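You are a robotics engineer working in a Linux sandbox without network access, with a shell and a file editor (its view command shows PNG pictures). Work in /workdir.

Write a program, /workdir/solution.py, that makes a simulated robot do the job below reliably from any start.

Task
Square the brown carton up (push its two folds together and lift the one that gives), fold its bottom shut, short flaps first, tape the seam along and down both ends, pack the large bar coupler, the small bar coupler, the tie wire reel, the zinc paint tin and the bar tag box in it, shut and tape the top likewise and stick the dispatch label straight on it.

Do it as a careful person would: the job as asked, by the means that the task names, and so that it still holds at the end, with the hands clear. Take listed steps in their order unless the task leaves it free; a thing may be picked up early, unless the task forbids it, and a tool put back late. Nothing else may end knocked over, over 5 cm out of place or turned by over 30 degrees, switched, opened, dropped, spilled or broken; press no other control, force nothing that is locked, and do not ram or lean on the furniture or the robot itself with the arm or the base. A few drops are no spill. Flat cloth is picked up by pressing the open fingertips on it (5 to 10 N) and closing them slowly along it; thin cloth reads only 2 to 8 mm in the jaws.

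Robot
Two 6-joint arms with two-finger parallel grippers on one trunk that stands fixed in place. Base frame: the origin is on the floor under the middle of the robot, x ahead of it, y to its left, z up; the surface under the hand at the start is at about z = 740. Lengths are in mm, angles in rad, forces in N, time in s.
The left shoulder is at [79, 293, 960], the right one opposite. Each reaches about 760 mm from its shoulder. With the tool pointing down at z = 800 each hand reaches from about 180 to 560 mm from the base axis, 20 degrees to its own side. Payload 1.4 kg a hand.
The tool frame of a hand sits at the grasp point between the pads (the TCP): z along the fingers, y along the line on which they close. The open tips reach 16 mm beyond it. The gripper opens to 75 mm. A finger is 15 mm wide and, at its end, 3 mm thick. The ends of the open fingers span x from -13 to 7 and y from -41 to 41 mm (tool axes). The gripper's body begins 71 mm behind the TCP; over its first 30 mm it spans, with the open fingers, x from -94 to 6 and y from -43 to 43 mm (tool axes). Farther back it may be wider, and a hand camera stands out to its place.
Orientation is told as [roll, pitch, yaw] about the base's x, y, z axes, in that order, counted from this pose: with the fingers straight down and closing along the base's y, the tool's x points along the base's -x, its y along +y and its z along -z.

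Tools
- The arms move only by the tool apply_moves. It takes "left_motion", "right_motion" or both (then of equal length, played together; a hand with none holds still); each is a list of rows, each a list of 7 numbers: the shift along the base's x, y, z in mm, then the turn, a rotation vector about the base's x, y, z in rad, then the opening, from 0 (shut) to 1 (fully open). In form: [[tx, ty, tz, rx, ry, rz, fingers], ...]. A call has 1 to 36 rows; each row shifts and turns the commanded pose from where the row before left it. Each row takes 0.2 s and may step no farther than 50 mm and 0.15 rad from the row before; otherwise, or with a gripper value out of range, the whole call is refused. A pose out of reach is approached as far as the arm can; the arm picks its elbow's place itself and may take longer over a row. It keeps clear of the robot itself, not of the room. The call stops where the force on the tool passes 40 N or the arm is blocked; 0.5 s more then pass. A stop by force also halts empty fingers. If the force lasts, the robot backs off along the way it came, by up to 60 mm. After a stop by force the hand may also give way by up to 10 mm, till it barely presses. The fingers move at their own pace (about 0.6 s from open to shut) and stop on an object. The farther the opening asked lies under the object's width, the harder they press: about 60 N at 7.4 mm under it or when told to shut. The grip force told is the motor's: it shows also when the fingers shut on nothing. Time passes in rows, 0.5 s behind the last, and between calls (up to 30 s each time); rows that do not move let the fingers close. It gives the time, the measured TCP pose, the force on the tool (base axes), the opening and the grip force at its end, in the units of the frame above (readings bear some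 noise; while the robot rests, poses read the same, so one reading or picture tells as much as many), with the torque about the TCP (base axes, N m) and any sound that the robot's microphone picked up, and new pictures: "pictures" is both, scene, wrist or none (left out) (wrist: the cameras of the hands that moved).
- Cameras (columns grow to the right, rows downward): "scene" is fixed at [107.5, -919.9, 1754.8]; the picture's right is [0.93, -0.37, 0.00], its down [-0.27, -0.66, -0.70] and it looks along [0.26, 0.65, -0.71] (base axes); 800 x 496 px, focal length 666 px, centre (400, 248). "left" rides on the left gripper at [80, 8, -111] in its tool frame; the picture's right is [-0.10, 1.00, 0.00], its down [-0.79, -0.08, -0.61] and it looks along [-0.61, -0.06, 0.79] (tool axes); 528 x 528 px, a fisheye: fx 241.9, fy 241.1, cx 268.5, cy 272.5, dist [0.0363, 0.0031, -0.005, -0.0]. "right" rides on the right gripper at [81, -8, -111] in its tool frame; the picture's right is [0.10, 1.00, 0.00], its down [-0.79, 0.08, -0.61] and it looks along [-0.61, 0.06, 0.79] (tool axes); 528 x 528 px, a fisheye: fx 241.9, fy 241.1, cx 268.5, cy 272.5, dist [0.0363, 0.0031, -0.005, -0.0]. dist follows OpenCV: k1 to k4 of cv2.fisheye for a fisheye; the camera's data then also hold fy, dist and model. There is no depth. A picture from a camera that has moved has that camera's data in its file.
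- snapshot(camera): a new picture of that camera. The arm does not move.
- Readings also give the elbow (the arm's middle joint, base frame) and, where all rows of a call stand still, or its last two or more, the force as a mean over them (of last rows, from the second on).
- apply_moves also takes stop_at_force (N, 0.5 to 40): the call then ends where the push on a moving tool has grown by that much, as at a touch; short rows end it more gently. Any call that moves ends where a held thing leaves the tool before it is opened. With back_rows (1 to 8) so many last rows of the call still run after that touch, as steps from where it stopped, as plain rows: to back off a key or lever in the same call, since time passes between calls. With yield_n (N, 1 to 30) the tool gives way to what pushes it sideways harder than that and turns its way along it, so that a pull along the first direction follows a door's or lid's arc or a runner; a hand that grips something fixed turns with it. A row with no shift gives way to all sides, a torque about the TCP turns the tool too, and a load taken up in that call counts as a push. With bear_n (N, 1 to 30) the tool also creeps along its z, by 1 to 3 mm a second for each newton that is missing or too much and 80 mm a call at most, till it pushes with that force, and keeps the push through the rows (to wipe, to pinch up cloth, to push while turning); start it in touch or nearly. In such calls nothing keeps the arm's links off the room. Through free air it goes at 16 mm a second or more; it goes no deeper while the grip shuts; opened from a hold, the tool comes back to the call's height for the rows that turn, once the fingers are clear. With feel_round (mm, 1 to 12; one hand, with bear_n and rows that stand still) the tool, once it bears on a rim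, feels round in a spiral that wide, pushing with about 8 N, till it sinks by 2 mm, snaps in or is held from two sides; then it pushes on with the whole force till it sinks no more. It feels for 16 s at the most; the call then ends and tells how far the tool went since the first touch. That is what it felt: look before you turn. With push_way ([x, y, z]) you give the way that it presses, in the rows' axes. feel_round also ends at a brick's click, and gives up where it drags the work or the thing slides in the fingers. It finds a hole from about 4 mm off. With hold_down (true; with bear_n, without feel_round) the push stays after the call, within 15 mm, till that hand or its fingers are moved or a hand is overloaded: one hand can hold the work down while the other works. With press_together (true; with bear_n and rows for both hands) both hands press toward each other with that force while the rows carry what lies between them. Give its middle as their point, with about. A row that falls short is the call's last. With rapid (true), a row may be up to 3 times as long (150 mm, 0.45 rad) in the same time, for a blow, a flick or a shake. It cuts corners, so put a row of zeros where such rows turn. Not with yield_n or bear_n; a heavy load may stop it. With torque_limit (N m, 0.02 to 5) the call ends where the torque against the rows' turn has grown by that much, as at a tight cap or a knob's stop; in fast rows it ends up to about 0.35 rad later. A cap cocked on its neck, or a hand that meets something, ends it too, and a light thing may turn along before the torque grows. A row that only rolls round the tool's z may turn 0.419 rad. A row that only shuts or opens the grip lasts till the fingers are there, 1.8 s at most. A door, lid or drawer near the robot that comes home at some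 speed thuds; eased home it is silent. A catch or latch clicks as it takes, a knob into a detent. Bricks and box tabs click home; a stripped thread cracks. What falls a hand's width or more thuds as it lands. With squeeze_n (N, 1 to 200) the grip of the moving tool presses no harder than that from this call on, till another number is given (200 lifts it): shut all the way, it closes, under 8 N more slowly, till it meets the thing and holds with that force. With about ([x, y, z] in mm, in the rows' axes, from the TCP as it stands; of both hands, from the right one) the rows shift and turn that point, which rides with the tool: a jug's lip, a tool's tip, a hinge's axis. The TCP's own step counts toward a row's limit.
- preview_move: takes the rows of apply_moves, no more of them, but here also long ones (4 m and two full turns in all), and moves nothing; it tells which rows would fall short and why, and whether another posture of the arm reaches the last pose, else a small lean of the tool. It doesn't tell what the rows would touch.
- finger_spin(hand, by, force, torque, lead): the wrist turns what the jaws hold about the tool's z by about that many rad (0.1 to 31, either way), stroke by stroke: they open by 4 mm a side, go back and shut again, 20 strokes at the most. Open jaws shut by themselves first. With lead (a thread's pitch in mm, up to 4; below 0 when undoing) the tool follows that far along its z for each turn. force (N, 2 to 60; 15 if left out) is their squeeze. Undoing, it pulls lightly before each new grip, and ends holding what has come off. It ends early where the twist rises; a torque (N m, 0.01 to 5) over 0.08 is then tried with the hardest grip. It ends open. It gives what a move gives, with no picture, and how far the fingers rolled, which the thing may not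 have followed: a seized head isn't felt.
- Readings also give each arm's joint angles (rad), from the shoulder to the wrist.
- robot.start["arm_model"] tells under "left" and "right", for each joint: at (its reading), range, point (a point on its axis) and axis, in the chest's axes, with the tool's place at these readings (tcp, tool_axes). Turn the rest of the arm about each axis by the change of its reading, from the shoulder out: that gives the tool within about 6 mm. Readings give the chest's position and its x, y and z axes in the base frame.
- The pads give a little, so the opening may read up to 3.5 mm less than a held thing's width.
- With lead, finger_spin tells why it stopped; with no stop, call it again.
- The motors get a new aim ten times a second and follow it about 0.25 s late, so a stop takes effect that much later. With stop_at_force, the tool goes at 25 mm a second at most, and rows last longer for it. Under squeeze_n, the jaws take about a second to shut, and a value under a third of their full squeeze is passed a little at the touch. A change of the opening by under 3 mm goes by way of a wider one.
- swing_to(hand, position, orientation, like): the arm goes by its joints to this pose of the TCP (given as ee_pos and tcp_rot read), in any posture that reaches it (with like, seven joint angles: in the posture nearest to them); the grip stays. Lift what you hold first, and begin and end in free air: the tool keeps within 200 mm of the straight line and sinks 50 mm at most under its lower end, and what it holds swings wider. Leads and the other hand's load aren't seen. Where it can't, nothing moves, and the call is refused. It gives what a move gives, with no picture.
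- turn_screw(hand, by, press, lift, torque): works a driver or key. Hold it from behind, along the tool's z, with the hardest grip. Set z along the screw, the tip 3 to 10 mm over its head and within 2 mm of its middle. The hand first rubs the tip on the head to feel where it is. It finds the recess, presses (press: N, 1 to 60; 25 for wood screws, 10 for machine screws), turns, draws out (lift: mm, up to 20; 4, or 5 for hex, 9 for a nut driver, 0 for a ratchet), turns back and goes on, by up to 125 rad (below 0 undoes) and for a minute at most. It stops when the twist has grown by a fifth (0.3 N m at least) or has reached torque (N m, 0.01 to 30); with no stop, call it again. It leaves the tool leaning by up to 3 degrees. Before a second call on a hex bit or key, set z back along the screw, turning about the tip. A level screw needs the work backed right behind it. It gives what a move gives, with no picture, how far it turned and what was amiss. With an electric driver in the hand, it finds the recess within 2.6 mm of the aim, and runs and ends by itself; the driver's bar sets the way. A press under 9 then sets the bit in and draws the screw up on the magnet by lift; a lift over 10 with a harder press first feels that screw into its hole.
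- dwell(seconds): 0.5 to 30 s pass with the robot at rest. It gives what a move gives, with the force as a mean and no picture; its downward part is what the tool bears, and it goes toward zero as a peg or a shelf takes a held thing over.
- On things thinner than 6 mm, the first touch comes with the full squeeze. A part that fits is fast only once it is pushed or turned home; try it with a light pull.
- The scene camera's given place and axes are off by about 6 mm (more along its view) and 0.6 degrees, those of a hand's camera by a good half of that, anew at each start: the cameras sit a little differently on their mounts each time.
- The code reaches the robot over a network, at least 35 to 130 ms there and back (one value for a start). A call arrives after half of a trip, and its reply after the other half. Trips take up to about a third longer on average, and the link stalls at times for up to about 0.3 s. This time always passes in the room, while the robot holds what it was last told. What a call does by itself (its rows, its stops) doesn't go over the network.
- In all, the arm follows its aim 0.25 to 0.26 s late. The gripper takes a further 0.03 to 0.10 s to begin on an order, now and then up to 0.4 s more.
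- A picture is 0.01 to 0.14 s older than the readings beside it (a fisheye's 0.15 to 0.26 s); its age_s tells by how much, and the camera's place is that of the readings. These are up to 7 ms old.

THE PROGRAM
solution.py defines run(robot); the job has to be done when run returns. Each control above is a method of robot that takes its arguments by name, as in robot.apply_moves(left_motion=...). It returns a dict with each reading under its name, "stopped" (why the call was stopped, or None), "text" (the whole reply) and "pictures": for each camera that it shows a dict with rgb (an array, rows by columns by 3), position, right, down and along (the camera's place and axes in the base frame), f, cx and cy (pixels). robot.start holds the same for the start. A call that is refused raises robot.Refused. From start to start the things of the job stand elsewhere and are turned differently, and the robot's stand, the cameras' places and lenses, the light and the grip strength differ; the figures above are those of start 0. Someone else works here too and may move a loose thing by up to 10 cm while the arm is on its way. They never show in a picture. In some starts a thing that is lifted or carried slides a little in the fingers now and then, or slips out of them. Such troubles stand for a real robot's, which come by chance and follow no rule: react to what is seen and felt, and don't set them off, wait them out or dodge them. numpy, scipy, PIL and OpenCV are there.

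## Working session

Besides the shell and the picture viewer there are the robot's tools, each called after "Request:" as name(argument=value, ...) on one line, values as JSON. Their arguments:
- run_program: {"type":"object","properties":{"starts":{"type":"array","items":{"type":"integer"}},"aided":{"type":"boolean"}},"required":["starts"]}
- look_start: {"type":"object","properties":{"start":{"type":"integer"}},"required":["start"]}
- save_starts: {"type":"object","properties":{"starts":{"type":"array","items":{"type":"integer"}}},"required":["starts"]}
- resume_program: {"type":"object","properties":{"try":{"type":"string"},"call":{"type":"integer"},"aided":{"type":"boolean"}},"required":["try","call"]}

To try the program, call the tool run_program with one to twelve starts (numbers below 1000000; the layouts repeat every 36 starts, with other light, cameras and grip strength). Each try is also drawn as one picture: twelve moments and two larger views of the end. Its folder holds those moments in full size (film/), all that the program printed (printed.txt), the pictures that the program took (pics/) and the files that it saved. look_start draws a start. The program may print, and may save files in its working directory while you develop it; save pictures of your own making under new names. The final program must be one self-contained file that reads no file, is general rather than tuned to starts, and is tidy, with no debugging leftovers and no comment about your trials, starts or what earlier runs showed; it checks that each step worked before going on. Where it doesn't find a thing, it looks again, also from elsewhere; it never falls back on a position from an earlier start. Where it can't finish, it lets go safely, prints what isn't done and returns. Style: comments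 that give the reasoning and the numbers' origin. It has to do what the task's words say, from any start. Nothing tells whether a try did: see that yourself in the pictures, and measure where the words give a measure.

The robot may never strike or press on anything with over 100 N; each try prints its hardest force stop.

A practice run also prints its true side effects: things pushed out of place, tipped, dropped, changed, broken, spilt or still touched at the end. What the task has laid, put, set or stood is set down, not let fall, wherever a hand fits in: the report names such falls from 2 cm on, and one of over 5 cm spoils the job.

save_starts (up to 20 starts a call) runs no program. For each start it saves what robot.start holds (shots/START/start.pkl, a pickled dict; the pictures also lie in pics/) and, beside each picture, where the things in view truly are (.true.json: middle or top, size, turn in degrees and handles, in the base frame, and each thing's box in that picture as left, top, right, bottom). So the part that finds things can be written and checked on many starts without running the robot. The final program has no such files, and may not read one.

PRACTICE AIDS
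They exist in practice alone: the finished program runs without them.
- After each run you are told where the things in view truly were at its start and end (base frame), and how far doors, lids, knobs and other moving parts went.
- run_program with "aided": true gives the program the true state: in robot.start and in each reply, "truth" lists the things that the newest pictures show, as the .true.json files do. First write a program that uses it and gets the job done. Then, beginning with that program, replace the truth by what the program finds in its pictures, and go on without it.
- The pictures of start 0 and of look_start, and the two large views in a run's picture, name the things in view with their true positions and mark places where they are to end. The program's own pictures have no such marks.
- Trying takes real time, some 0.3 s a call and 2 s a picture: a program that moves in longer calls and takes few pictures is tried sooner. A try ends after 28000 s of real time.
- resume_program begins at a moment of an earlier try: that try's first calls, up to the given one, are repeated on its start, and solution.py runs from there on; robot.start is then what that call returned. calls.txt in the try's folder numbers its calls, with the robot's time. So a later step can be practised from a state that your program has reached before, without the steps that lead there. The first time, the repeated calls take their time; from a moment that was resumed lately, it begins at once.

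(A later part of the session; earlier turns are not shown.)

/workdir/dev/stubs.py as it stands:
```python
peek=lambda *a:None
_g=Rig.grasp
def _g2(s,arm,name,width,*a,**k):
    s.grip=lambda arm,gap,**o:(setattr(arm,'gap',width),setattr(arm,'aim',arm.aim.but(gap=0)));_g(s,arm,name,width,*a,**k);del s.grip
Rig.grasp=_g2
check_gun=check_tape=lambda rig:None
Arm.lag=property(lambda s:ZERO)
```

```bash
cd /workdir; cat src/60_square.py src/62_turn.py src/64_flaps.py; cat dev/dry.py dev/b.py
```

```text
# ---------------------------------------------------------------------------------------------
# Squaring the carton up
# ---------------------------------------------------------------------------------------------

def line_up(rig, relook, way, choices, arms, cost=None, **rules):
    """Bring the hands to the beginning of the best way(arm, *choice) and look from there. It
    returns each arm's choice, once the thing that relook(views) finds has stayed in its place."""
    for _ in range(4):
        chosen = {arm: rig.best(arm, partial(way, arm), choices(arm) if callable(choices) else choices,
                                cost, **rules) for arm in arms}
        rig.travel({arm: way(arm, *chosen[arm])[0] for arm in arms})
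        relook(look(rig, *[arm.name for arm in arms]))
        starts = {arm: way(arm, *chosen[arm])[0] for arm in arms}
        if all(norm(aim.point - arm.aim.point) < 12 and norm(turn_between(aim.axes, arm.aim.axes)) < 0.15
               for arm, aim in starts.items()):
            return chosen
    raise Setback("the thing does not stay in its place")


def park(rig, *arms):
    goals = {arm: PARKED[arm.name] for arm in arms if norm(arm.aim.point - PARKED[arm.name].point) > 1}
    if goals:
        rig.travel(goals)


def at_fold(carton, arm, along, pitch, corner=None, raised=0.0, push=0.0):
    """The shut fingertips in the groove of the left or the right fold of the lying carton.

    Between the two folds lies a crease that stays on the bench. The right fold rises about it
    as the corner opens; the left one can be `raised` about it."""
    corner = carton.corner if corner is None else corner
    crease = carton.ground.child((along, WIDTH / 2 * cos(carton.corner) - LENGTH / 2, 0))
    left = crease(0, LENGTH * cos(raised) - 1, LENGTH * sin(raised))
    right = crease(0, 3 - WIDTH * cos(corner), CARD + WIDTH * sin(corner))
    # Leaning by 33 degrees, the fingers meet the card with the very edge of their tips.
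    lean = -33 - 0.6 * raised if arm.side > 0 else 33 + 0.1 * corner
    return Aim(left if arm.side > 0 else right, crease.axes @ rx(lean) @ ry(-pitch) @ DOWNWARD,
               force=arm.side * push * unit(right - left))


FOLD_CHOICES = list(itertools.product((-24, -12, 0, 12, 24), (0, 5, 10, 15, 20, 28)))
AT_CARTON = {"ignore": ("carton",), "touch": ("bench",), "beside": False}


def squaring_way(carton, arm, along, pitch):
    """The poses of squaring in outline, to judge the room by."""
    hold = partial(at_fold, carton, arm, along, pitch)
    beside = hold().shifted(carton.ground.axes @ vec(0, 11 * arm.side, 0))
    return [beside.shifted(55 * UP), beside, hold(push=15), hold(45, push=6), hold(90, 0, 5),
            hold(90, 50, 2), hold(78).shifted(carton.ground.axes @ vec(0, 60 * arm.side, 30))][:7 - (arm.side > 0)]


def squaring_room(rig, carton, arm, ignore=()):
    ways = [squaring_way(carton, arm, along, pitch) for along, pitch in FOLD_CHOICES
            if pitch in (10, 20)]
    return rig.rate(arm, ways, **{**AT_CARTON, "ignore": ("carton", *ignore)}).max()


def room_around(rig, carton, ignore=()):
    """How far the carton keeps from the other things."""
    points = np.vstack([prism.hull() for prism in carton.prisms()])
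    return min(shape.distance(points).min() for shape in rig.obstacles(("carton", *ignore)))


def slide_flat(rig):
    """If the hands cannot get at both folds, take the flat carton by its side edges and slide it
    to the nearest place where they can. It returns whether that was needed."""
    def workable(carton, room):
        return all(squaring_room(rig, carton, arm, GOODS) > room for arm in rig.arms[::-1])

    def on_the_way(change, share):
        return rig.carton.changed(share * np.r_[change, [0] * 5])

    if workable(rig.carton, 8):
        return False
    changes = sorted(itertools.product(range(-120, 181, 20), range(-60, 181, 15), range(-40, 56, 5)),
                     key=lambda change: norm(change * vec(1, 1, 2)))
    tight = min(room_around(rig, rig.carton), 12) - 4
    change = next((change for change in changes
                   if abs(on_the_way(change, 1).yaw) < 25
                   and rig.bench.distance(on_the_way(change, 1).ground.origin) < -110
                   and all(room_around(rig, on_the_way(change, s)) > tight for s in (1, 0.6, 0.3))
                   and workable(on_the_way(change, 1), 14)), None)
    if change is None:
        raise Setback("there is no place where both hands reach the folds")
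    goal = on_the_way(change, 1)

    def hold(carton, arm, along, pitch, roll, out=0):
        return Aim(carton.ground(along, arm.side * ((LENGTH + WIDTH) / 2 + 2 + out), 4),
                   carton.ground.axes @ rx(-15 * arm.side) @ ry(-pitch) @ DOWNWARD
                   @ rz(-arm.side * roll))

    def way(arm, *choice):
        beside = hold(rig.carton, arm, *choice, 10)
        return [beside.shifted(60 * UP), beside, hold(goal, arm, *choice, 8)]

    chosen = line_up(rig, partial(locate_carton, rig), way,
                     list(itertools.product(range(-120, 121, 20), (0, 15, 30, 45), (0, 45, 90))),
                     rig.arms, lambda along, pitch, roll: abs(along) / 12 + (pitch + roll) / 20,
                     **AT_CARTON)
    rig.move({arm: way(arm, *chosen[arm])[:2] for arm in rig.arms})
    ways = {arm: [] for arm in rig.arms}
    change = goal.x - rig.carton.x, goal.y - rig.carton.y, goal.yaw - rig.carton.yaw
    # 4 N hold it well, and are less than half of what would make it buckle.
    for share, push in ((0, 0), (0, 4), (0.5, 4), (1, 4), (1, 0)):
        aims = {arm: hold(on_the_way(change, share), arm, *chosen[arm]) for arm in rig.arms}
        for arm, aim in aims.items():
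            ways[arm].append(aim.but(force=push * unit(aims[rig.other(arm)].point - aim.point)))
    rig.move(ways, 45)
    rig.note(goal)
    rig.move({arm: way(arm, *chosen[arm])[1::-1] for arm in rig.arms})
    locate_carton(rig, look(rig, "left", "right"))
    return True


def unfold(rig, hold, height):
    """Push the folds of the flat carton together and lift the right one until it gives.
    The folds are 7 mm thick, so the tips take their heights from a touch of the bench."""
    left, right = rig.arms
    outward = {arm: rig.carton.ground.axes[:, 1] * arm.side for arm in rig.arms}

    def level(arm, out, z, force=ZERO):
        return hold[arm]().but(point=vec(*(hold[arm]().point + out * outward[arm])[:2], z),
                               force=force)

    rig.move({arm: [level(arm, 11, BENCH + 55), level(arm, 11, BENCH + 8)] for arm in rig.arms})
    rig.move({arm: [level(arm, 11, BENCH + 2), level(arm, 11, BENCH + 2, -3 * UP)]
              for arm in rig.arms}, 25)
    floor = {arm: arm.tool(*TIP)[2] for arm in rig.arms}
    z = floor[right] + height
    for out in (11, 8, 5):
        rig.move({left: [level(left, out - 2, floor[left], -UP)], right: [level(right, out, z)]}, 25)
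        z += floor[right] + height - right.tool(*TIP)[2]
    for push, lift in ((3, 0), (6, 0), (6, 25), (9, 25), (12, 25), (15, 25), (18, 25), (21, 25)):
        rig.move({left: [level(left, 0, floor[left], -push * outward[left] - 3 * UP)] * 4,
                  right: [level(right, 0, z + lift,
                                -push * outward[right] + (lift > 0) * (0.5 - 0.075 * push) * UP)]},
                 25)
        if -right.lag @ outward[right] - left.lag @ outward[left] > 25:
            raise Setback("a fingertip slipped off its fold")
        if right.tool(*TIP)[2] > floor[right] + height + 16:
            return 11
    raise Setback("the fold does not give")


def square_up(rig):
    """Open the flat carton, and bend its corners past square so that they stay near it."""
    for _ in range(3):
        if rig.carton.corner > 8 or not slide_flat(rig):
            break
    loose = (0 if rig.carton.corner < 8 else 10, 0, 0, 0, 0)
    chosen = line_up(rig, lambda views: locate_carton(rig, views, loose),
                     lambda arm, *choice: squaring_way(rig.carton, arm, *choice), FOLD_CHOICES,
                     rig.arms, lambda along, pitch: abs(along) / 6 + abs(pitch - 8) / 1.5,
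                     **AT_CARTON)
    carton = rig.carton
    hold = {arm: partial(at_fold, carton, arm, *chosen[arm]) for arm in rig.arms}
    corner = unfold(rig, hold, 7.5)
    corners = np.linspace(corner, 90, 12)[1:]
    rig.move({arm: [hold[arm](c, 0, np.interp(c, (11, 35, 60, 90), (11, 6, 4, 2.5))) for c in corners]
              for arm in rig.arms}, 45)
    # Let go now, the corners would spring back to 27 degrees; bent to their end at 135 they rest
    # near 80. Raising the left fold does that without the carton leaning over the things.
    angles = [*np.linspace(0, 47, 11), *np.linspace(42, 1, 8)]
    inward = -carton.ground.axes[:, 1]
    rig.move({rig.right: [hold[rig.right](90).but(force=-7.5 * UP)],
              rig.left: [hold[rig.left](90, a).but(force=(2.2 - a / 50) * inward
                                                   + (0 < i < 11) * (1.5 - a / 100) * UP)
                         for i, a in enumerate(angles)]}, 75)
    fold = hold[rig.right](78)
    rig.move({rig.left: [hold[rig.left]().shifted(35 * UP - 12 * inward)],
              rig.right: [fold, fold.shifted(25 * UP + 20 * inward),
                          fold.shifted(35 * UP + 60 * inward)]}, 45)
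    middle = carton.ground(0, WIDTH / 2 * (cos(carton.corner) - cos(79)), 0)
    rig.note(replace(carton, x=middle[0], y=middle[1], corner=79))
    locate_carton(rig, look(rig, "scene", "left", "right"), (15, 0, 0, 0, 0))
    if rig.carton.corner < 68:
        raise Setback(f"the corners sprang back to {rig.carton.corner:.0f} degrees")
# ---------------------------------------------------------------------------------------------
# Carrying and turning the carton
# ---------------------------------------------------------------------------------------------

HANG = 60.0  # so far above its centre of gravity the carton hangs, between two fingertips


def tipped(carton):
    """The carton after a quarter turn away from the robot."""
    if carton.lying:
        return replace(carton, lying=False)
    return replace(carton, lying=True, corner=180 - carton.corner,
                   upper=carton.lower, lower=carton.upper)


def pivot(carton, arm, offset):
    """The point of an end wall that lies by `offset` from the centre of gravity. Shutting the
    flaps at one mouth moves that centre by 14 mm toward the other."""
    wall = carton.wall(arm.name)
    shift = 14 * (min(carton.lower) > 45) - 14 * (min(carton.upper) > 45)
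    # A little toward the sharp corners, the tips press the carton square instead of flat.
    aside = 0.45 * (90 - carton.corner)
    return wall.world(vec(CARD / 2 + 2, aside, shift) + (offset @ wall.axes) * (0, 1, 1))


def carrying_way(carton, goal, arm, first, second, dip, roll):
    """Take the carton by its ends, lift it and set it down as `goal`. Taken on the side that is to
    come up, it swings round by its own weight. `first` and `second` are the fingers' headings."""
    outward = [arm.side * each.ground.axes[:, 1] for each in (carton, goal)]
    tips = carton.lying != goal.lying
    start = pivot(carton, arm, HANG * (-carton.ground.axes[:, 0] if tips else UP))
    take = Aim(start, pointing(carton.yaw - arm.side * first, dip, roll))
    put = Aim(pivot(goal, arm, HANG * UP), pointing(goal.yaw - arm.side * second, dip, roll))
    high = BENCH + math.hypot(tips * (start[2] - BENCH), put.point[2] - BENCH) + 15
    return [take.shifted(30 * outward[0]), take, take.shifted((15 + 15 * tips) * UP),
            put.shifted((high - put.point[2]) * UP), put, put.shifted(30 * outward[1])]


def carrying_choices(carton, goal, arm):
    """Those with which nothing but a corner of the tips touches the wall."""
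    def clear(each, heading, dip, roll):
        axes, normal = pointing(each.yaw - arm.side * heading, dip, roll), each.wall(arm.name).axes[:, 0]
        return headroom(axes, normal) > 6 and -normal @ axes[:, 2] < cos(12)
    headings = range(30, 111, 10)
    return [(first, second, dip, roll) for dip in (5, 15, 25, 35) for roll in range(-180, 180, 30)
            for second in headings if clear(goal, second, dip, roll)
            for first in headings if abs(first - second) < 35 and clear(carton, first, dip, roll)]


def carry(rig, place, tip):
    """Bring the carton to a place (x, y, yaw), with or without a quarter turn."""
    def there(carton):
        return replace(carton, x=place[0], y=place[1], yaw=place[2])

    def goal():
        return replace(there(tipped(rig.carton) if tip else rig.carton), corner=90)

    def way(arm, *choice):
        return carrying_way(rig.carton, goal(), arm, *choice)

    chosen = line_up(rig, partial(locate_carton, rig), way,
                     lambda arm: carrying_choices(rig.carton, goal(), arm), rig.arms,
                     lambda first, second, dip, roll: (abs(first - 75) + abs(second - 75) + dip) / 8,
                     ignore=("carton",), beside=False)
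    print("  carry", chosen.values())  # DEV
    ways = {arm: way(arm, *chosen[arm]) for arm in rig.arms}
    rig.move({arm: ways[arm][:1] for arm in rig.arms})
    rig.settle(*rig.arms, within=3)
    # The carton weighs 1.1 N, and a tip slides on card at about half of what it presses with.
    held = {arm: [aim.but(force=5 * unit(facing.point - aim.point) + 0.55 * UP)
                  for aim, facing in zip(ways[arm], ways[rig.other(arm)])] for arm in rig.arms}
    rig.move({arm: [ways[arm][1], held[arm][1]] for arm in rig.arms}, 35)
    rig.move({arm: held[arm][2:4] for arm in rig.arms}, 50)
    peek("scene")  # DEV
    rig.move({arm: [held[arm][4], *ways[arm][4:]] for arm in rig.arms}, 30)
    guesses = there(rig.carton), rig.note(goal())
    locate_carton(rig, look(rig, "scene", "left", "right"), (8, 0, 0, 0, 0), *guesses)
    peek("scene")  # DEV


def work_place(rig):
    return 430, -155, 5


def stand_up(rig):
    carry(rig, work_place(rig), True)
    if rig.carton.lying:
        raise Setback("the carton fell back")


def turn_over(rig):
    """Two quarter turns bring the taped bottom down."""
    for _ in range(2):
        if rig.carton.lying or min(rig.carton.upper) > 45:
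            carry(rig, (465, -140, 5) if rig.carton.lying else (440, -150, 5), True)
    if rig.carton.lying or min(rig.carton.lower) < 45:
        raise Setback("the carton fell back")
# ---------------------------------------------------------------------------------------------
# Folding the flaps
# ---------------------------------------------------------------------------------------------

LEVER = 62.0  # so far from its crease a flap is handled
ENDS = ("carton left", "carton right", "carton upper left", "carton upper right")
SET = 0.55  # a flap springs back to this share of the angle to which it was bent


def on_short_flap(carton, arm, heading, dip, slant, angle, push=0.0, off=0.0, nearer=6.0):
    """The shut fingertips on the short flap at the arm's end. As the flap goes down the fingers
    get steeper, to stay within `slant` of its normal, and turn their flat side to it."""
    flap, steep = carton.flap(arm.name, angle), np.clip(angle - slant, dip, 78)
    return Aim(flap(5 + off, nearer * arm.side, LEVER),
               pointing(carton.yaw - arm.side * np.interp(steep, (dip, 62), (heading, 90)), steep),
               force=-push * flap.axes[:, 0])


def short_flap_way(carton, depths, arm, *choice):
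    """In to the arm's depth, back out to 100 degrees, and out of the far long flap's way.
    A crease resists most at 60 degrees, and less once it has broken."""
    at, start = partial(on_short_flap, carton, arm, *choice), carton.upper[SIDES.index(arm.name)]
    fresh = ((0, 12, 32, 60, 80, 100, 155), (0.5, 3, 5, 6.5, 5.5, 3, 4.6))
    pushes = fresh if start < 30 else ((start, 155), (0.5, 4.6))
    angles = np.r_[np.linspace(start, 100, 11), np.linspace(100, depths[arm.name], 8)[1:]]
    return ([at(start, off=25)] + [at(a, np.interp(a, *pushes)) for a in angles]
            + [at(a, (a - SET * angles[-1]) / 20) for a in angles[:9:-2][1:]] + [at(100, 1), at(100, 1, nearer=30)])


SHORT_FLAP_CHOICES = list(itertools.product(range(50, 101, 5), (15, 22, 30, 38), (15, 30, 45, 60, 82)))


def on_long_flap(carton, side, dip, angle, push=0.0, gap=0.0, off=0.0):
    """The left hand's pinch on the left end of a long flap, 28 mm deep. It pushes down, and as the
    crease resists with up to 0.6 N m, it twists, too."""
    sign = 1 if side == "far" else -1
    point = carton.flap(side, angle)(0, sign * (LENGTH / 2 - 28 + off), LEVER)
    return Aim(point, carton.ground.axes @ ry(-sign * angle) @ pointing(-90, dip), gap, -push * UP,
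               torque=-sign * 0.09 * push * min(angle / 60, 1) * carton.ground.axes[:, 1])


def long_flap_way(carton, side, dip):
    """Beyond 82 degrees the lower finger would meet the end wall."""
    at, start = partial(on_long_flap, carton, side, dip), carton.upper[SIDES.index(side)]
    return [at(start, gap=45, off=55), at(start, gap=45),
            *[at(a, 5.5) for a in np.linspace(start, 82, 12)], at(65, 3), at(45),
            at(45, gap=26), at(45, gap=26, off=55)]


LONG_FLAP_CHOICES = [(dip,) for dip in range(-12, 25, 6)]


def fold_long_flap(rig, side):
    left = rig.left

    def way(_, dip):
        return long_flap_way(rig.carton, side, dip)

    chosen = line_up(rig, lambda views: locate_carton(rig, views + look(rig, "scene"), (3, 0, 0, 3, 3)),
                     way, LONG_FLAP_CHOICES, [left], lambda dip: abs(dip) / 4, ignore=("carton",))
    print("  long", side, chosen[left])  # DEV
    aims = way(left, *chosen[left])
    rig.move({left: aims[:2]})
    rig.grip(left, 0)
    rig.move({left: aims[2:-4]}, 60)
    peek()  # DEV
    rig.move({left: aims[-4:-2]}, 60)
    rig.grip(left, aims[-1].gap)
    rig.move({left: aims[-1:]})
    rig.note(rig.carton.folded(**{side: 44}))


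def fold_in(rig, packed=False):
    """Fold the short flaps of the upper mouth in, and break the creases of the long ones.

    The long flaps pass the short ones only if these lie level, and so they stay only after being
    bent almost against the wall. Over the goods there is no room for that: there the right hand
    holds its flap down until the first long flap locks it."""
    left, right = rig.arms
    depths = {"left": 155, "right": 112 if packed else 155}

    def way(arm, *choice):
        return short_flap_way(rig.carton, depths, arm, *choice)

    chosen = line_up(rig, lambda views: locate_carton(rig, views + look(rig, "scene"), (3, 3, 3, 0, 0)),
                     way, SHORT_FLAP_CHOICES, rig.arms,
                     lambda heading, dip, slant: (abs(heading - 90) + abs(dip - 30) + slant / 2) / 8,
                     least=-8, ignore=ENDS, beside=False)
    print("  short", chosen.values())  # DEV
    ways = {arm: way(arm, *chosen[arm]) for arm in rig.arms}
    rig.move({arm: ways[arm][:12] for arm in rig.arms}, 45)
    peek()  # DEV
    rig.move({arm: ways[arm][12:19] for arm in rig.arms}, 45)
    peek()  # DEV
    rig.move({left: ways[left][19:-1], right: ways[right][19:]}, 70)
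    rig.move({left: [on_short_flap(rig.carton, left, *chosen[left], a, off=15) for a in (90, 50, 10)]})
    rig.note(rig.carton.folded(left=90, right=90))
    fold_long_flap(rig, "far")
    rig.move({right: [on_short_flap(rig.carton, right, *chosen[right], a, off=15)
                      for a in (90, 50, 10, -10)]})
    fold_long_flap(rig, "near")
    locate_carton(rig, look(rig, "scene", "left", "right"), (3, 0, 0, 10, 10))
    peek()  # DEV
    if min(rig.carton.upper[2:]) < 36:
        raise Setback("a long flap has sprung back")
# dry run of the steps on the stored layouts, perception stubbed out:  dry.py first last layouts...
exec(open('/workdir/dev/off.py').read())
look=lambda rig,*c:[]
def locate_carton(rig,views,hinges=None,*g): return rig.note(g[-1]) if g else rig.carton
def locate(rig,name,*a,**k): return rig.things[name]
def unfold(rig,hold,h):
    rig.move({a:[hold[a](11,0,11)] for a in rig.arms});return 11
if os.path.exists('/workdir/dev/stubs.py'): exec(open('/workdir/dev/stubs.py').read())
if __name__=='__main__':
  for n in sys.argv[3:] or range(36):
    rig=checkpoint(n,int(sys.argv[1])) if '_' in str(n) else layout(int(n));o=[];t0=time.time()
    for name,step in STEPS[int(sys.argv[1]):int(sys.argv[2])+1]:
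        try: step(rig);c=rig.carton;o.append(f"{rig.robot.last['time_s']:.0f}s")
        except Setback as e: o.append(f"{name} FAILS {e} "+' '.join(f'{x.name}:{x.lineno}' for x in traceback.extract_tb(e.__traceback__)[1:4]));break
    c=rig.carton;print(n,*o,I([c.x,c.y,c.yaw]),'cpu %.0f'%(time.time()-t0),flush=True)
#!/usr/bin/env python3
"""b.py final | b.py [-x extra.py] [-r rundir step] [-u upto] [-v]"""
import sys,glob,pickle,zlib,base64
a=sys.argv[1:]
s='\n\n'.join(open(f).read() for f in sorted(glob.glob('/workdir/src/*.py')))
if 'final' in a: s=''.join(l for l in s.splitlines(True) if not l.rstrip().endswith('# DEV'))
else:
    s+=open('/workdir/dev/tail.py').read()
    if '-v' in a: s+='VERBOSE=True\n'
    if '-t' in a: s+=f'LIMIT={a[a.index("-t")+1]}\n'
    if '-u' in a: s+=f'UPTO={a[a.index("-u")+1]}\n'
    if '-r' in a:
        i=a.index('-r');cp=pickle.load(open(f'/workdir/runs/{a[i+1]}/log.pkl','rb'))['cps'][int(a[i+2])]
        s+=f'RESUME={base64.b64encode(zlib.compress(pickle.dumps(cp)))!r}\n';print('resume',a[i+1],'call',cp[1])
    if '-x' in a: s+=open(a[a.index('-x')+1]).read()
open('/workdir/solution.py','w').write(s);compile(s,'solution.py','exec')
```

```bash
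cd /workdir; cat src/66_tape.py src/55_calibrate.py dev/tail.py dev/off.py
```

```text
# ---------------------------------------------------------------------------------------------
# Taping
# ---------------------------------------------------------------------------------------------

# The gun is held across its handle, 50 mm ahead of its middle, with the tool's x to the nose.
GUN_IN_HAND = Frame(vec(-50, 0, -7), rx(180))
GUN_WEIGHT, GUN_CENTRE = 4.0, vec(112, 15, 0)
# The roller's way, counted from the middle of the seam: the corners begin and end, the tape ends.
CORNER_RADIUS = ROLLER_RADIUS + 6
CORNER_IN = LENGTH / 2 + CARD - 6
CORNER_OUT = CORNER_IN + CORNER_RADIUS * math.pi / 2
TAPE_END = CORNER_OUT + 60
HOLD_DOWN = 16.0  # pressed on the bench with this, the carton does not slide away from the roller


def on_seam(carton, held, way, slope, push=0.0, off=0.0):
    """The gun's roller so far along its way from right to left. At a `slope` of 90 degrees the
    gun's nose points down, at 0 to the right. Unrolling the tape takes 0.7 N."""
    level = np.clip(way, -CORNER_IN, CORNER_IN)
    bend = np.clip((way - level) / CORNER_RADIUS, -math.pi / 2, math.pi / 2)
    surface = carton.frame.child((0, level, LONG_RIM + CARD / 2 - 6), about(0, -bend))
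    return Aim(surface(0, way - level - bend * CORNER_RADIUS, CORNER_RADIUS + off),
               carton.frame.axes @ pointing(0, 0, slope - 90) @ rx(180) @ held.axes.T,
               force=surface.axes @ vec(0, min(push, 0.7), -push), at=held.world(ROLLER))


def taping_way(carton, held):
    """Up the right end and on to the top, along the seam, down the left end, and away until the
    tape parts, 100 mm from where it sticks. It sticks from some 4 N on, but on the corners the
    soft arm would slip off with more than 1 N."""
    def high(*rows):
        return [on_seam(carton, held, *row) for row in rows]

    def low(*rows):
        """With the hand between the robot's beam below and the left arm above. At over 22
        degrees the blade would scrape the left wall."""
        rises = [880 - on_seam(carton, held, way, 0).point[2] for way, *_ in rows]
        return [on_seam(carton, held, way, np.clip(rise / 3, -12, 22), *rest)
                for rise, (way, *rest) in zip(rises, rows)]
    corner = np.linspace(CORNER_IN, CORNER_OUT, 6)
    return (high((-TAPE_END, 106, 0, 40), (-TAPE_END, 106), (-TAPE_END, 106, 5),
                 (-CORNER_OUT - 5, 106, 5), *[(-way, 103, 1.2) for way in corner[::-1]],
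                 (5 - CORNER_IN, 95, 1.2), (5 - CORNER_IN, 92, 5), (-60, 85, 5)),
            high((0, 50, 5), (50, 15, 5)) + low((CORNER_IN - 20, 5)),
            low((CORNER_IN - 5, 5), *[(way, 1.2) for way in corner], (CORNER_OUT + 5, 1.2),
                (CORNER_OUT + 5, 5), (TAPE_END, 5), (TAPE_END,), (TAPE_END - 15, 0, 35)),
            high((TAPE_END - 40, 30, 0, 70), (CORNER_OUT - 5, 45, 0, 85)))


def on_both_flaps(carton, along, dip, angle, above=0.0):
    """The left hand's open fingertips on both long flaps, 68 mm from their creases."""
    return Aim(carton.frame(0, along, LONG_RIM + 7 + 68 * cos(angle) + above),
               pointing(carton.yaw - 90, dip), min(WIDTH + CARD - 136 * sin(angle), FULL_GAP),
               -np.interp(angle, (45, 85, 90), (0, 8, HOLD_DOWN)) * UP)


def shutting_way(carton, along, dip):
    return [on_both_flaps(carton, along, dip, 45, 40),
            *[on_both_flaps(carton, along, dip, angle) for angle in range(45, 91, 5)]]


SHUTTING_CHOICES = list(itertools.product((30, 45, 60, 75), (35, 40, 45, 50)))


def steadying_way(carton, across, along, heading, dip, roll):
    """The left fingertips press the carton on the bench, so that it does not give way."""
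    aim = Aim(carton.frame(across, along, LONG_RIM + 5), pointing(heading, dip, roll))
    return [aim.shifted(30 * UP), aim, aim.but(force=-HOLD_DOWN * UP)]


STEADYING_CHOICES = list(itertools.product((-30, 0, 30), (-20, 10, 40), range(-70, -19, 10),
                                           range(25, 66, 10), range(-60, 121, 30)))


def swung(gun, angle):
    """The gun after its handle has been pushed round. It turns about the far rim of its hub."""
    middle = gun.frame(140, 26, 0)
    place = middle + rz(angle) @ (gun.frame.origin - middle)
    return replace(gun, x=place[0], y=place[1], yaw=gun.yaw + angle)


def at_gun(gun, held=GUN_IN_HAND, gap=0.0):
    return Aim(gun.frame(*GUN_CENTRE), gun.frame.axes @ held.axes.T, gap, at=held.world(GUN_CENTRE))


def gun_way(gun, skew):
    """The wrist cannot roll far enough to face the handle squarely. So the open fingers come
    down astride it at a `skew`, and swing it round by that much."""
    grip = at_gun(swung(gun, skew), gap=48)
    astride = grip.shifted(gun.frame(50, 0, 0) - swung(gun, skew).frame(50, 0, 0)).but(gap=FULL_GAP)
    return [astride.shifted(70 * UP), astride, grip, grip.shifted(45 * UP)]


SKEWS = [(skew,) for skew in range(-40, 61, 2)]


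def fetch_gun(rig):
    right = rig.right

    def way(_, skew):
        return gun_way(rig.things[GUN], skew)

    skew, = line_up(rig, partial(locate, rig, GUN), way, SKEWS, [right], lambda skew: 2 * abs(skew),
                    least=4, ignore=(GUN,), touch=("bench",))[right]
    print("  gun", skew)  # DEV
    rig.gun_home = rig.gun_home or rig.things[GUN]
    aims = way(right, skew)
    rig.move({right: [aims[1].shifted(35 * UP)]})
    rig.settle(right, within=2.5)
    rig.move({right: aims[1:3]}, 45)
    rig.note(swung(rig.things[GUN], skew))
    rig.grasp(right, GUN, 20, GUN_IN_HAND, GUN_WEIGHT, GUN_CENTRE)
    rig.move({right: [aims[3].but(gap=0)]}, 45)


def check_gun(rig):
    """See by its roll of tape how the gun lies in the hand: it may slide or tilt on the pads."""
    right, held = rig.right, rig.right.load.frame

    def slid(x):
        return Frame(vec(x[0], 0, x[1]), ry(x[2])).child(held.origin, held.axes)
    result = fit(look(rig, "right"),
                 lambda x: rig.gun_home.prisms(right.tool.child(slid(x).origin, slid(x).axes))[1:2],
                 (8, 4, 3), 14, spacing=6)
    print("  in hand", result.x, result.support)  # DEV
    if result.support < 0.5:
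        raise Setback("the gun has turned in the fingers")
    right.load = replace(right.load, frame=slid(result.x))


def return_gun(rig):
    """Lay the gun down, and with the open fingers swing it back to how it was found."""
    right = rig.right
    skew, = rig.best(right, partial(gun_way, rig.gun_home), SKEWS, lambda skew: 2 * abs(skew),
                     touch=("bench",))
    above, astride, grip, lifted = gun_way(rig.gun_home, skew)
    laid = at_gun(swung(rig.gun_home, skew), right.load.frame)
    rig.travel({right: lifted.but(gap=0)}, pace=0.6)
    rig.move({right: [laid.shifted(12 * UP), laid, laid.but(force=-3 * UP)]}, 35)
    rig.release(right, swung(rig.gun_home, skew), grip.gap)
    play = np.clip(skew, -10, 10) * rig.gun_home.frame.axes[:, 1]  # of the handle between the fingers
    rig.move({right: [grip, astride.shifted(play).but(gap=grip.gap), astride, above]}, 45)
    peek("right")  # DEV
    print("  gun back", rig.gun_home, locate(rig, GUN, look(rig, "right", "scene")))  # DEV
    rig.note(rig.gun_home)
    rig.gun_home = None


def roll(rig, aims):
    """Lead the roller through the aims while the left hand takes up half of its sideways push."""
    left, right = rig.arms
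    rig.move({right: aims, left: [left.aim.but(force=-HOLD_DOWN * UP - aim.force * (0.5, 0.5, 0))
                                  for aim in aims]}, 30)
    if norm(right.lag) > 15:
        raise Setback("the roller has left its way")


def check_tape(rig):
    """Look for tape, which is twice as warm in colour as card, on the seam and both ends."""
    frame, views = rig.carton.frame, look(rig, "scene")
    for where, normal, spots in (
            ("right end", -frame.axes[:, 1], [(0, -LENGTH / 2 - CARD, z) for z in (15, 25, 35)]),
            ("left end", frame.axes[:, 1], [(0, LENGTH / 2 + CARD, z) for z in (15, 25, 35)]),
            ("seam", UP, [(x, y, LONG_RIM + 2) for x in (-8, 8) for y in range(-105, 106, 15)])):
        spots = frame.world(np.array(spots))
        for _ in range(4):
            good = [view for view in views if view.sees(spots).all()
                    and (unit(view.frame.origin - spots) @ normal).min() > 0.3]
            if any((view.colours(view.project(spots)[None])[..., 0] > 0.76).all() for view in good):
                break
            views = look_afresh(rig, spots.mean(0), normal)
        else:
            raise Setback(f"there is no tape on the {where}")


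def tape(rig):
    """Hold the long flaps shut and run the gun over the seam and both ends."""
    left, right = rig.arms
    if not right.load:
        fetch_gun(rig)
    rig.travel({right: taping_way(rig.carton, right.load.frame)[0][0]}, pace=0.6)
    chosen = line_up(rig, lambda views: locate_carton(rig, views + look(rig, "scene"), (2, 0, 0, 3, 3)),
                     lambda _, *choice: shutting_way(rig.carton, *choice), SHUTTING_CHOICES, [left],
                     lambda along, dip: (along + abs(dip - 45)) / 8, ignore=("carton",))[left]
    print("  shut", chosen)  # DEV
    check_gun(rig)
    rig.move({left: shutting_way(rig.carton, *chosen)[:1]})
    rig.settle(left, within=2.5)
    rig.move({left: shutting_way(rig.carton, *chosen)}, 50)
    carton = rig.note(replace(rig.carton, upper=SHUT))
    first, middle, last, away = taping_way(carton, right.load.frame)
    steady = rig.best(left, partial(steadying_way, carton), STEADYING_CHOICES,
                      lambda across, along, *_: (abs(across) - along) / 8,
                      touch=("carton",), beside=[middle[-1], last[4], last[-3], last[-1]])
    print("  steady", steady)  # DEV
    for part in (first[:3], first[3:4], first[4:]):
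        roll(rig, part)
    rig.move({left: [left.aim.eased(), left.aim.eased().shifted(60 * UP)]})
    rig.travel({left: PARKED["left"]})
    rig.move({right: middle}, 45)
    rig.travel({left: steadying_way(carton, *steady)[0]}, berth=12)
    rig.move({left: steadying_way(carton, *steady)}, 50)
    for part in (last[:-3], last[-3:]):
        roll(rig, part)
    rig.move({left: steadying_way(carton, *steady)[::-1]})
    rig.travel({left: PARKED["left"]}, berth=12)
    rig.move({right: away}, 60)
    return_gun(rig)
    check_tape(rig)
# ---------------------------------------------------------------------------------------------
# Calibrating on the flat carton
# ---------------------------------------------------------------------------------------------

SCENE_SPREAD = vec(6, 6, 10, 0.01, 0.01, 0.01)  # the task gives 6 mm and 0.6 degrees
VIEW_SCATTER = vec(0.7, 0.7, 0.7, 0.003, 0.003, 0.003)  # play in the joints, blur of the edges
WORKPLACE = ((0, -900), (950, 550))  # all that the arms can reach, and a little more


@dataclass(frozen=True)
class Sighting:
    """The carton's frame in the frame of one view's camera, and weights for its errors."""
    view: View
    frame: Frame
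    weights: np.ndarray


def spot_flat_carton(views):
    """The flat carton, to a centimetre or so: a card-coloured rectangle of its size."""
    outline = patch(10, 2 * (LONG_RIM + FLAP), LENGTH + WIDTH)
    score, x, y, yaw = Plan(views, *WORKPLACE, 6).match([(outline, "card")], range(-90, 90, 3))
    return Carton(x, y, yaw) if score > 0.45 else None


def sight(rig, view, reach):
    """Fit the carton to one view in all six degrees of freedom."""
    frame, prisms = rig.carton.frame, rig.carton.prisms()

    def moved(x):
        new = frame.child(x[:3], rotation(x[3:]))
        return [replace(prism, frame=new.child(frame.local(prism.frame.origin),
                                               frame.axes.T @ prism.frame.axes))
                for prism in prisms]
    result = fit([view], moved, [reach] * 3 + [reach / 600] * 3, reach)
    if result.support < 0.6 or result.count < 40:
        return None
    found = frame.child(result.x[:3], rotation(result.x[3:]))
    # Neighbouring points of an edge err alike, so six of them count as one.
    loose = np.diag([1e-4] * 3 + [1.0] * 3)
    scatter = np.linalg.inv(result.information + loose) * 1.5 + np.diag(VIEW_SCATTER ** 2)
    return Sighting(view, Frame(view.frame.local(found.origin), view.frame.axes.T @ found.axes),
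                    np.linalg.cholesky(np.linalg.inv(scatter)).T)


def adjust(rig, sightings):
    """Find the faults of arms and cameras with which all sightings put the carton in one place.
    It returns the sightings that then fit within three times their expected scatter."""
    if not sightings:
        return []
    carton, n = rig.carton, len(FAULT_SPREAD)
    groups = [[s for s in sightings if s.view.camera == camera]
              for camera in ("left", "right", "scene")]

    def placed(x):
        return replace(carton, x=carton.x + x[-3], y=carton.y + x[-2], yaw=carton.yaw + x[-1])

    def residuals(x):
        cameras = []
        for i, arm in enumerate(rig.arms):
            if groups[i]:
                cameras += hand_cameras(arm, [s.view for s in groups[i]],
                                        USUAL_FAULTS + x[i * n:i * n + n])
        cameras += [s.view.given.child(x[-9:-6], rotation(x[-6:-3])) for s in groups[2]]
        frame, ordered = placed(x).frame, sum(groups, [])
        found = [camera.child(s.frame.origin, s.frame.axes) for camera, s in zip(cameras, ordered)]
        errors = np.c_[frame.local(np.array([f.origin for f in found])),
                       turn_between(frame.axes, np.array([f.axes for f in found])) @ frame.axes]
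        return np.concatenate([s.weights @ error for s, error in zip(ordered, errors)])

    x = np.r_[rig.left.faults - USUAL_FAULTS, rig.right.faults - USUAL_FAULTS,
              rig.scene_faults, ZERO]
    for scale in (8, 2.5):
        x, _ = robust_step(residuals, x, np.r_[FAULT_SPREAD, FAULT_SPREAD, SCENE_SPREAD,
                                               50, 50, 10], scale)
    rig.left.faults, rig.right.faults = USUAL_FAULTS + x[:n], USUAL_FAULTS + x[n:2 * n]
    rig.scene_faults = x[-9:-3]
    misfit = np.sqrt((residuals(x).reshape(-1, 6) ** 2).mean(1))
    rig.note(placed(x))
    return list(itertools.compress(sum(groups, []), misfit < 3))


def vantages(rig, arm, target, berth, aside=0):
    """Random aims, with their joint angles, from which the hand's camera sees the target. Given
    `aside`, they lie so far to the arm's own side of it, which keeps the two arms apart."""
    draw, aims = rig.random.uniform, []
    for _ in range(1500):
        axes = pointing(-arm.side * draw(-50, 100), draw(15, 90), draw(-150, 150))
        near = target + vec(draw(-100, 100), arm.side * draw(aside - 110, 170), draw(0, 100))
        aim = Aim(near - draw(110, 300) * axes[:, 2], axes, arm.aim.gap if arm.load else 0)
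        # The fingers hide what lies far to their side of the camera's view.
        sight_line = unit(aim.tool.local(target) - HAND_BODY[-1, :3])
        if (abs(sight_line[1]) < 0.5 and -0.3 < sight_line[0] < 0.15
                and (not aside or arm.side * (aim.point - target)[1] > aside)):
            aims.append(aim)
    q, spare = arm.solve(aims)
    good = np.flatnonzero(spare > 0.2)
    good = good[rig.gauge(arm, beside=not aside)(q[good], 0) > berth] if len(good) else good
    if not len(good):
        raise Setback(f"the {arm.name} camera cannot get a view")
    return [aims[i] for i in good], q[good]


def tour(rig, arm, count, berth):
    """Views of the carton with joint angles as unlike as can be: only then can the offsets of the
    six joints be told apart."""
    aims, q = vantages(rig, arm, rig.carton.frame.origin, berth, aside=110)
    here, weights = arm.true_joints()[0], vec(2, 2, 1.5, 1, 1.2, 0.5)
    chosen, ordered = [], []
    for _ in range(count):
        chosen.append(norm((q[:, None] - np.vstack([here, *q[chosen]])) * weights).min(1).argmax())
    while chosen:  # always on to the nearest one
        chosen.sort(key=lambda i: -np.abs(q[i] - here).max())
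        here = q[chosen[-1]]
        ordered.append(aims[chosen.pop()])
    return ordered


def calibrate(rig, views):
    """Calibrate on the flat carton. It adds to `views` those that it takes."""
    # Until the things are found, keep above the tallest of them everywhere, and away from the
    # instruction board, which stands a hand's width behind the carton.
    rig.fixtures = [block("things", Frame(BENCH * UP, np.eye(3)), (3e3, 3e3, 2 * SIZES[FEEDER][2]))]
    rig.things = {}
    carton = spot_flat_carton(views)
    if carton is None:
        rig.travel({arm: vantages(rig, arm, vec(400, 0, BENCH), 80, 110)[0][0] for arm in rig.arms})
        raise Setback("no flat carton is to be seen")
    rig.fixtures.append(block("board", rig.note(carton).ground.child((370, 0, 150)), (240, 520, 320)))
    sightings = []
    for count, berth, reach in ((4, 50, 45), (6, 20, 20)):  # the second round can go nearer
        new = []
        for aims in zip(*[tour(rig, arm, count, berth) for arm in rig.arms]):
            rig.travel(dict(zip(rig.arms, aims)), berth)
            new += look(rig, "left", "right")
        new += look(rig, "scene")
        views += new
        sightings += filter(None, (sight(rig, view, reach) for view in new))
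        good = [sighting.view for sighting in adjust(rig, sightings)]
        for arm in rig.arms:  # this fails, too, if someone has moved the carton meanwhile
            fits = [view in good for view in new if view.camera == arm.name]
            if np.mean(fits) < 0.6 or not any(view in good for view in new[-3:-1]):
                raise Setback("the views of the carton do not agree")
    for view in views:
        view.place(rig)


# ---- development harness (never part of the final file) ----
import io, os, pickle, sys, time, traceback, base64, zlib
np.set_printoptions(precision=1, suppress=True, linewidth=220)
def I(v): return ','.join(f'{x:.0f}' for x in v)
class _P(pickle.Pickler):
    def persistent_id(s,o):
        if isinstance(o,Tap): return '@robot'
        if isinstance(o,type) and globals().get(o.__name__) is o and o.__module__==Rig.__module__: return o.__name__
def _dumps(o):
    f=io.BytesIO();_P(f).dump(o);return f.getvalue()
def _loads(b,robot=None):
    u=pickle.Unpickler(io.BytesIO(b));u.persistent_load=lambda k:robot if k=='@robot' else globals()[k];return u.load()
TRUTH={};T0=time.time();LIMIT=900
class Tap:
    def __init__(s,robot,n=0):
        s._r=robot;s.start=robot.start;s.Refused=robot.Refused;s.n=n;s.log=[];s.last=robot.start;s.pics=0;s.note(robot.start)
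    def note(s,o):
        for t in o.get('truth') or []: TRUTH[t['name'].replace('brown carton ','')]=dict(t,call=s.n)
        if 'left_ee_pos' in o: s.last=o
        odd={x:y for x,y in o.items() if x not in('stopped','text','time_s','truth','pictures','chest position','chest axes','arm_model','taken') and not x.startswith(('left_','right_')) and 'joints allow' not in x}
        if odd or o.get('stopped'): print('   **',s.n,o.get('stopped') or '',str(odd)[:260])
    def __getattr__(s,k):
        def f(**a):
            if time.time()-T0>LIMIT: raise RuntimeError('watchdog')
            o=getattr(s._r,k)(**a);s.n+=1;s.pics+=len(o.get('pictures') or ());s.note(o);return o
        return f
VERBOSE=False;VIEWS=[];FRIC=[];RESUME=None;HOOK=None;UPTO=99;RIG=None
_play=Rig.play
def _play2(s,tracks,**k):
    before={a:a.sent for a in tracks}
    _play(s,tracks,**k)
    for a,(q,e,g) in tracks.items(): FRIC.append((a.name,s.robot.n,np.vstack([before[a],a.commands(q,e)+a.trim])[-12:],a.read,e[-1]))
Rig.play=_play2
def tell(rig,*arms,tag=''):
    for a in arms or rig.arms: print(f' {rig.robot.n} {tag} {a.name[0]} at',I(a.tool(*a.aim.at)),'lag',I(a.lag),I(np.degrees(turn_between(a.aim.axes,a.tool.axes))),'F',I(rig.robot.last[a.name+'_wrist_force']),f'gap {a.gap:.1f}')
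_move=Rig.move
def _move2(s,ways,*a,**k):
    _move(s,ways,*a,**k)
    if VERBOSE: tell(s,*ways,tag=sys._getframe(1).f_code.co_name)
Rig.move=_move2
_vi=View.__init__
def _vi2(s,rig,camera,picture):
    _vi(s,rig,camera,picture)
    VIEWS.append(dict(camera=camera,call=rig.robot.n,pos=np.array(picture['position']),sum=int(s.rgb[::7,::7].sum()),rig=_dumps(rig),truth=dict(TRUTH)))
View.__init__=_vi2
def hinges():
    return ' '.join(f"{''.join(w[0] for w in n.split())}={t['now']:.0f}{'' if t['call']>=RIG.robot.n-3 else '?'}" for n,t in sorted(TRUTH.items(),key=lambda a:a[0].split()[::-1]) if 'now' in t)
def peek(*cams):
    look(RIG,*(cams or['scene']));c=TRUTH.get('brown carton',{});print('      truth',c.get('centre'),c.get('yaw'),c.get('tilt'),hinges())
def run(robot):
    global RIG
    so=sys.stdout;sys.stdout=f=open('out.txt','w');cps={};t0=time.time()
    try:
        if RESUME:
            first,n,blob,tr=pickle.loads(zlib.decompress(base64.b64decode(RESUME)));TRUTH.update(tr);tap=Tap(robot,n);rig=_loads(blob,tap)
            for k,v in Rig(Tap(type('S',(),dict(start=robot.start if 'left_ee_pos' in robot.start else robot.dwell(seconds=.5),Refused=Exception)))).__dict__.items(): rig.__dict__.setdefault(k,v)
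            tap.n+='left_ee_pos' not in robot.start
        else: first=0;tap=Tap(robot);rig=Rig(tap)
        RIG=rig
        for i in range(first,min(UPTO,len(STEPS))+1):
            cps[i]=(i,tap.n,_dumps(rig),dict(TRUTH))
            print(f'== {i}',STEPS[i][0] if i<len(STEPS) else 'END','call',tap.n,'t',tap.last.get('time_s'),'pics',tap.pics,'cpu %.0f wall %.0f'%(time.process_time(),time.time()-t0));f.flush()
            if HOOK: HOOK(rig,i)
            if i<min(UPTO,len(STEPS)): STEPS[i][1](rig)
    except Setback as e:
        print('SETBACK',e,[f'{x.name}:{x.lineno}' for x in traceback.extract_tb(e.__traceback__)[1:]]);tell(rig);peek('left','right','scene')
    except Exception: traceback.print_exc(file=f)
    finally:
        pickle.dump(dict(cps=cps,views=VIEWS,fric=FRIC,truth=TRUTH),open('log.pkl','wb'));f.close();sys.stdout=so
"""offline helpers: exec(open('/workdir/dev/off.py').read())"""
import os; os.environ['OPENBLAS_NUM_THREADS']='1'
import glob,json
from PIL import Image
for _f in sorted(glob.glob('/workdir/src/*.py'))+['/workdir/dev/tail.py']: exec(compile(open(_f).read(),_f,'exec'))
LIMIT=1e9
class Fake:
    class Refused(Exception): pass
    def __init__(s,start): s.start=dict(start); s.o={k:v for k,v in start.items() if k not in('pictures','arm_model')}; s.o['time_s']=0
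    def apply_moves(s,**k):
        o=dict(s.o);n=0
        for h in('left','right'):
            p=np.array(o[h+'_ee_pos']);R=Rotation.from_euler('xyz',o[h+'_tcp_rot']).as_matrix()
            for r in k.get(h+'_motion',[]):
                assert norm(r[:3])<50 and norm(r[3:6])<0.15,r
                p=p+r[:3];R=rotation(r[3:6])@R;o[h+'_finger_gap']=r[6]*75;n=len(k[h+'_motion'])
            o[h+'_ee_pos']=p;o[h+'_tcp_rot']=Rotation.from_matrix(R).as_euler('xyz')
        o['time_s']=round(o['time_s']+n*.2+.6,1);s.o=o;return o
    def snapshot(s,camera): return {'pictures':{camera:s.start['pictures'][camera]}}
    def dwell(s,seconds): return s.o
    def swing_to(s,**k): return s.o
def shot(n):
    global RIG
    RIG=Rig(Tap(Fake(pickle.load(open(f'/workdir/shots/{n}/start.pkl','rb')))));return RIG
class Run:
    def __init__(s,name):
        s.dir=f'/workdir/runs/{name}';s.log=pickle.load(open(s.dir+'/log.pkl','rb'));s.meta=s.log['views'];s.files={}
        for c in('left','right','scene'):
            fs=sorted(glob.glob(f'{s.dir}/pics/*_{c}.png'),key=lambda f:int(os.path.basename(f).split('_')[0]));ms=[i for i,m in enumerate(s.meta) if m['camera']==c]
            s.files.update(zip(ms,fs[len(fs)-len(ms):]))
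    def rig(s,i): return _loads(s.meta[i]['rig'],shot(0).robot)
    def view(s,i,rig=None):
        f=s.files[i];p=json.load(open(f.replace('.png','.json')));p['rgb']=np.array(Image.open(f).convert('RGB'))
        assert int(p['rgb'][::7,::7].sum())==s.meta[i]['sum'],f
        r=_loads(s.meta[i]['rig']);v=View.__new__(View);_vi(v,r,s.meta[i]['camera'],p)
        if rig: v.place(rig)
        v.index=i;return v
def draw(view,prisms,others=(),im=None,col=(255,0,255),spacing=6):
    im=view.rgb.copy() if im is None else im
    for u in view.outline(prisms,others,spacing)[2]: im[int(round(u[1])),int(round(u[0]))]=col
    return im
def mont(ims,cols,w,names=None,out='/workdir/tmp/a.png'):
    ims=[cv2.resize(i,(w,int(i.shape[0]*w/i.shape[1])),interpolation=cv2.INTER_AREA) for i in ims];h=max(i.shape[0] for i in ims)
    M=np.full((h*((len(ims)-1)//cols+1),w*cols,3),255,np.uint8)
    for k,i in enumerate(ims):
        if names: cv2.putText(i,str(names[k]),(2,12),0,.45,(255,255,0))
        M[k//cols*h:k//cols*h+i.shape[0],k%cols*w:k%cols*w+w]=i
    Image.fromarray(M).save(out)
def true_thing(T,name):
    t=T.get(name)
    if not t: return None
    off={LARGE:90,SMALL:90,TAGS:0,REEL:0,TIN:0,FEEDER:-90,LABEL:-90,GUN:0}[name]
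    return Thing(name,t['centre'][0],t['centre'][1],t['yaw']+off,t['foot_top_z'][0])
def crop(v,p,mm,im=None,out=120):
    u=v.project(p);h=mm*v.lens['f']/norm(p-v.frame.origin);k=out/2/h
    return cv2.warpAffine(v.rgb if im is None else im,np.array([[k,0,out/2-k*u[0]],[0,k,out/2-k*u[1]]]),(out,out),flags=cv2.INTER_CUBIC),(lambda px:(px-u)*k+out/2)
def cropdraw(v,prisms,mm,out=120,others=(),spacing=8,centre=None):
    im,f=crop(v,prisms[0].frame.origin if centre is None else centre,mm,out=out)
    for u in f(v.outline(prisms,others,spacing)[2]): cv2.circle(im,(int(round(u[0])),int(round(u[1]))),1 if out>150 else 0,(255,0,255),-1)
    return im
def load(name,step=1):
    r=Run(name);rig=_loads(r.log['cps'][step][2],shot(0).robot)
    if name.startswith('051'):
        rig.casts={}
        for m in r.meta: g=_loads(m['rig']);g.casts={};m['rig']=_dumps(g)
    return r,rig
import inspect
_s=open('/workdir/src/50_vision.py').read();_s=_s[_s.index('def fit('):_s.index('def hand_cameras')]
exec(_s.replace('def fit(','def fit_size(').replace("np.array([f.axes for f in frames])","np.array([p.frame.axes*p.extent/o.extent for p,o in zip(model(trial),prisms)])"))
def layout(n):
    rig=shot(n);rig.things,rig.bench,rig.fixtures=_loads(pickle.load(open('/workdir/tmp/lay2.pkl','rb'))[n]);return rig
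def checkpoint(name,step):
    global RIG
    rig=load(name,step)[1];f=rig.robot._r
    for a in rig.arms:
        p=Posture(a.side,a.sent[None]);f.o[a.name+'_ee_pos']=p.tcp[0];f.o[a.name+'_tcp_rot']=Rotation.from_matrix(p.axes[0]@DOWNWARD).as_euler('xyz')
    RIG=rig;return rig
```

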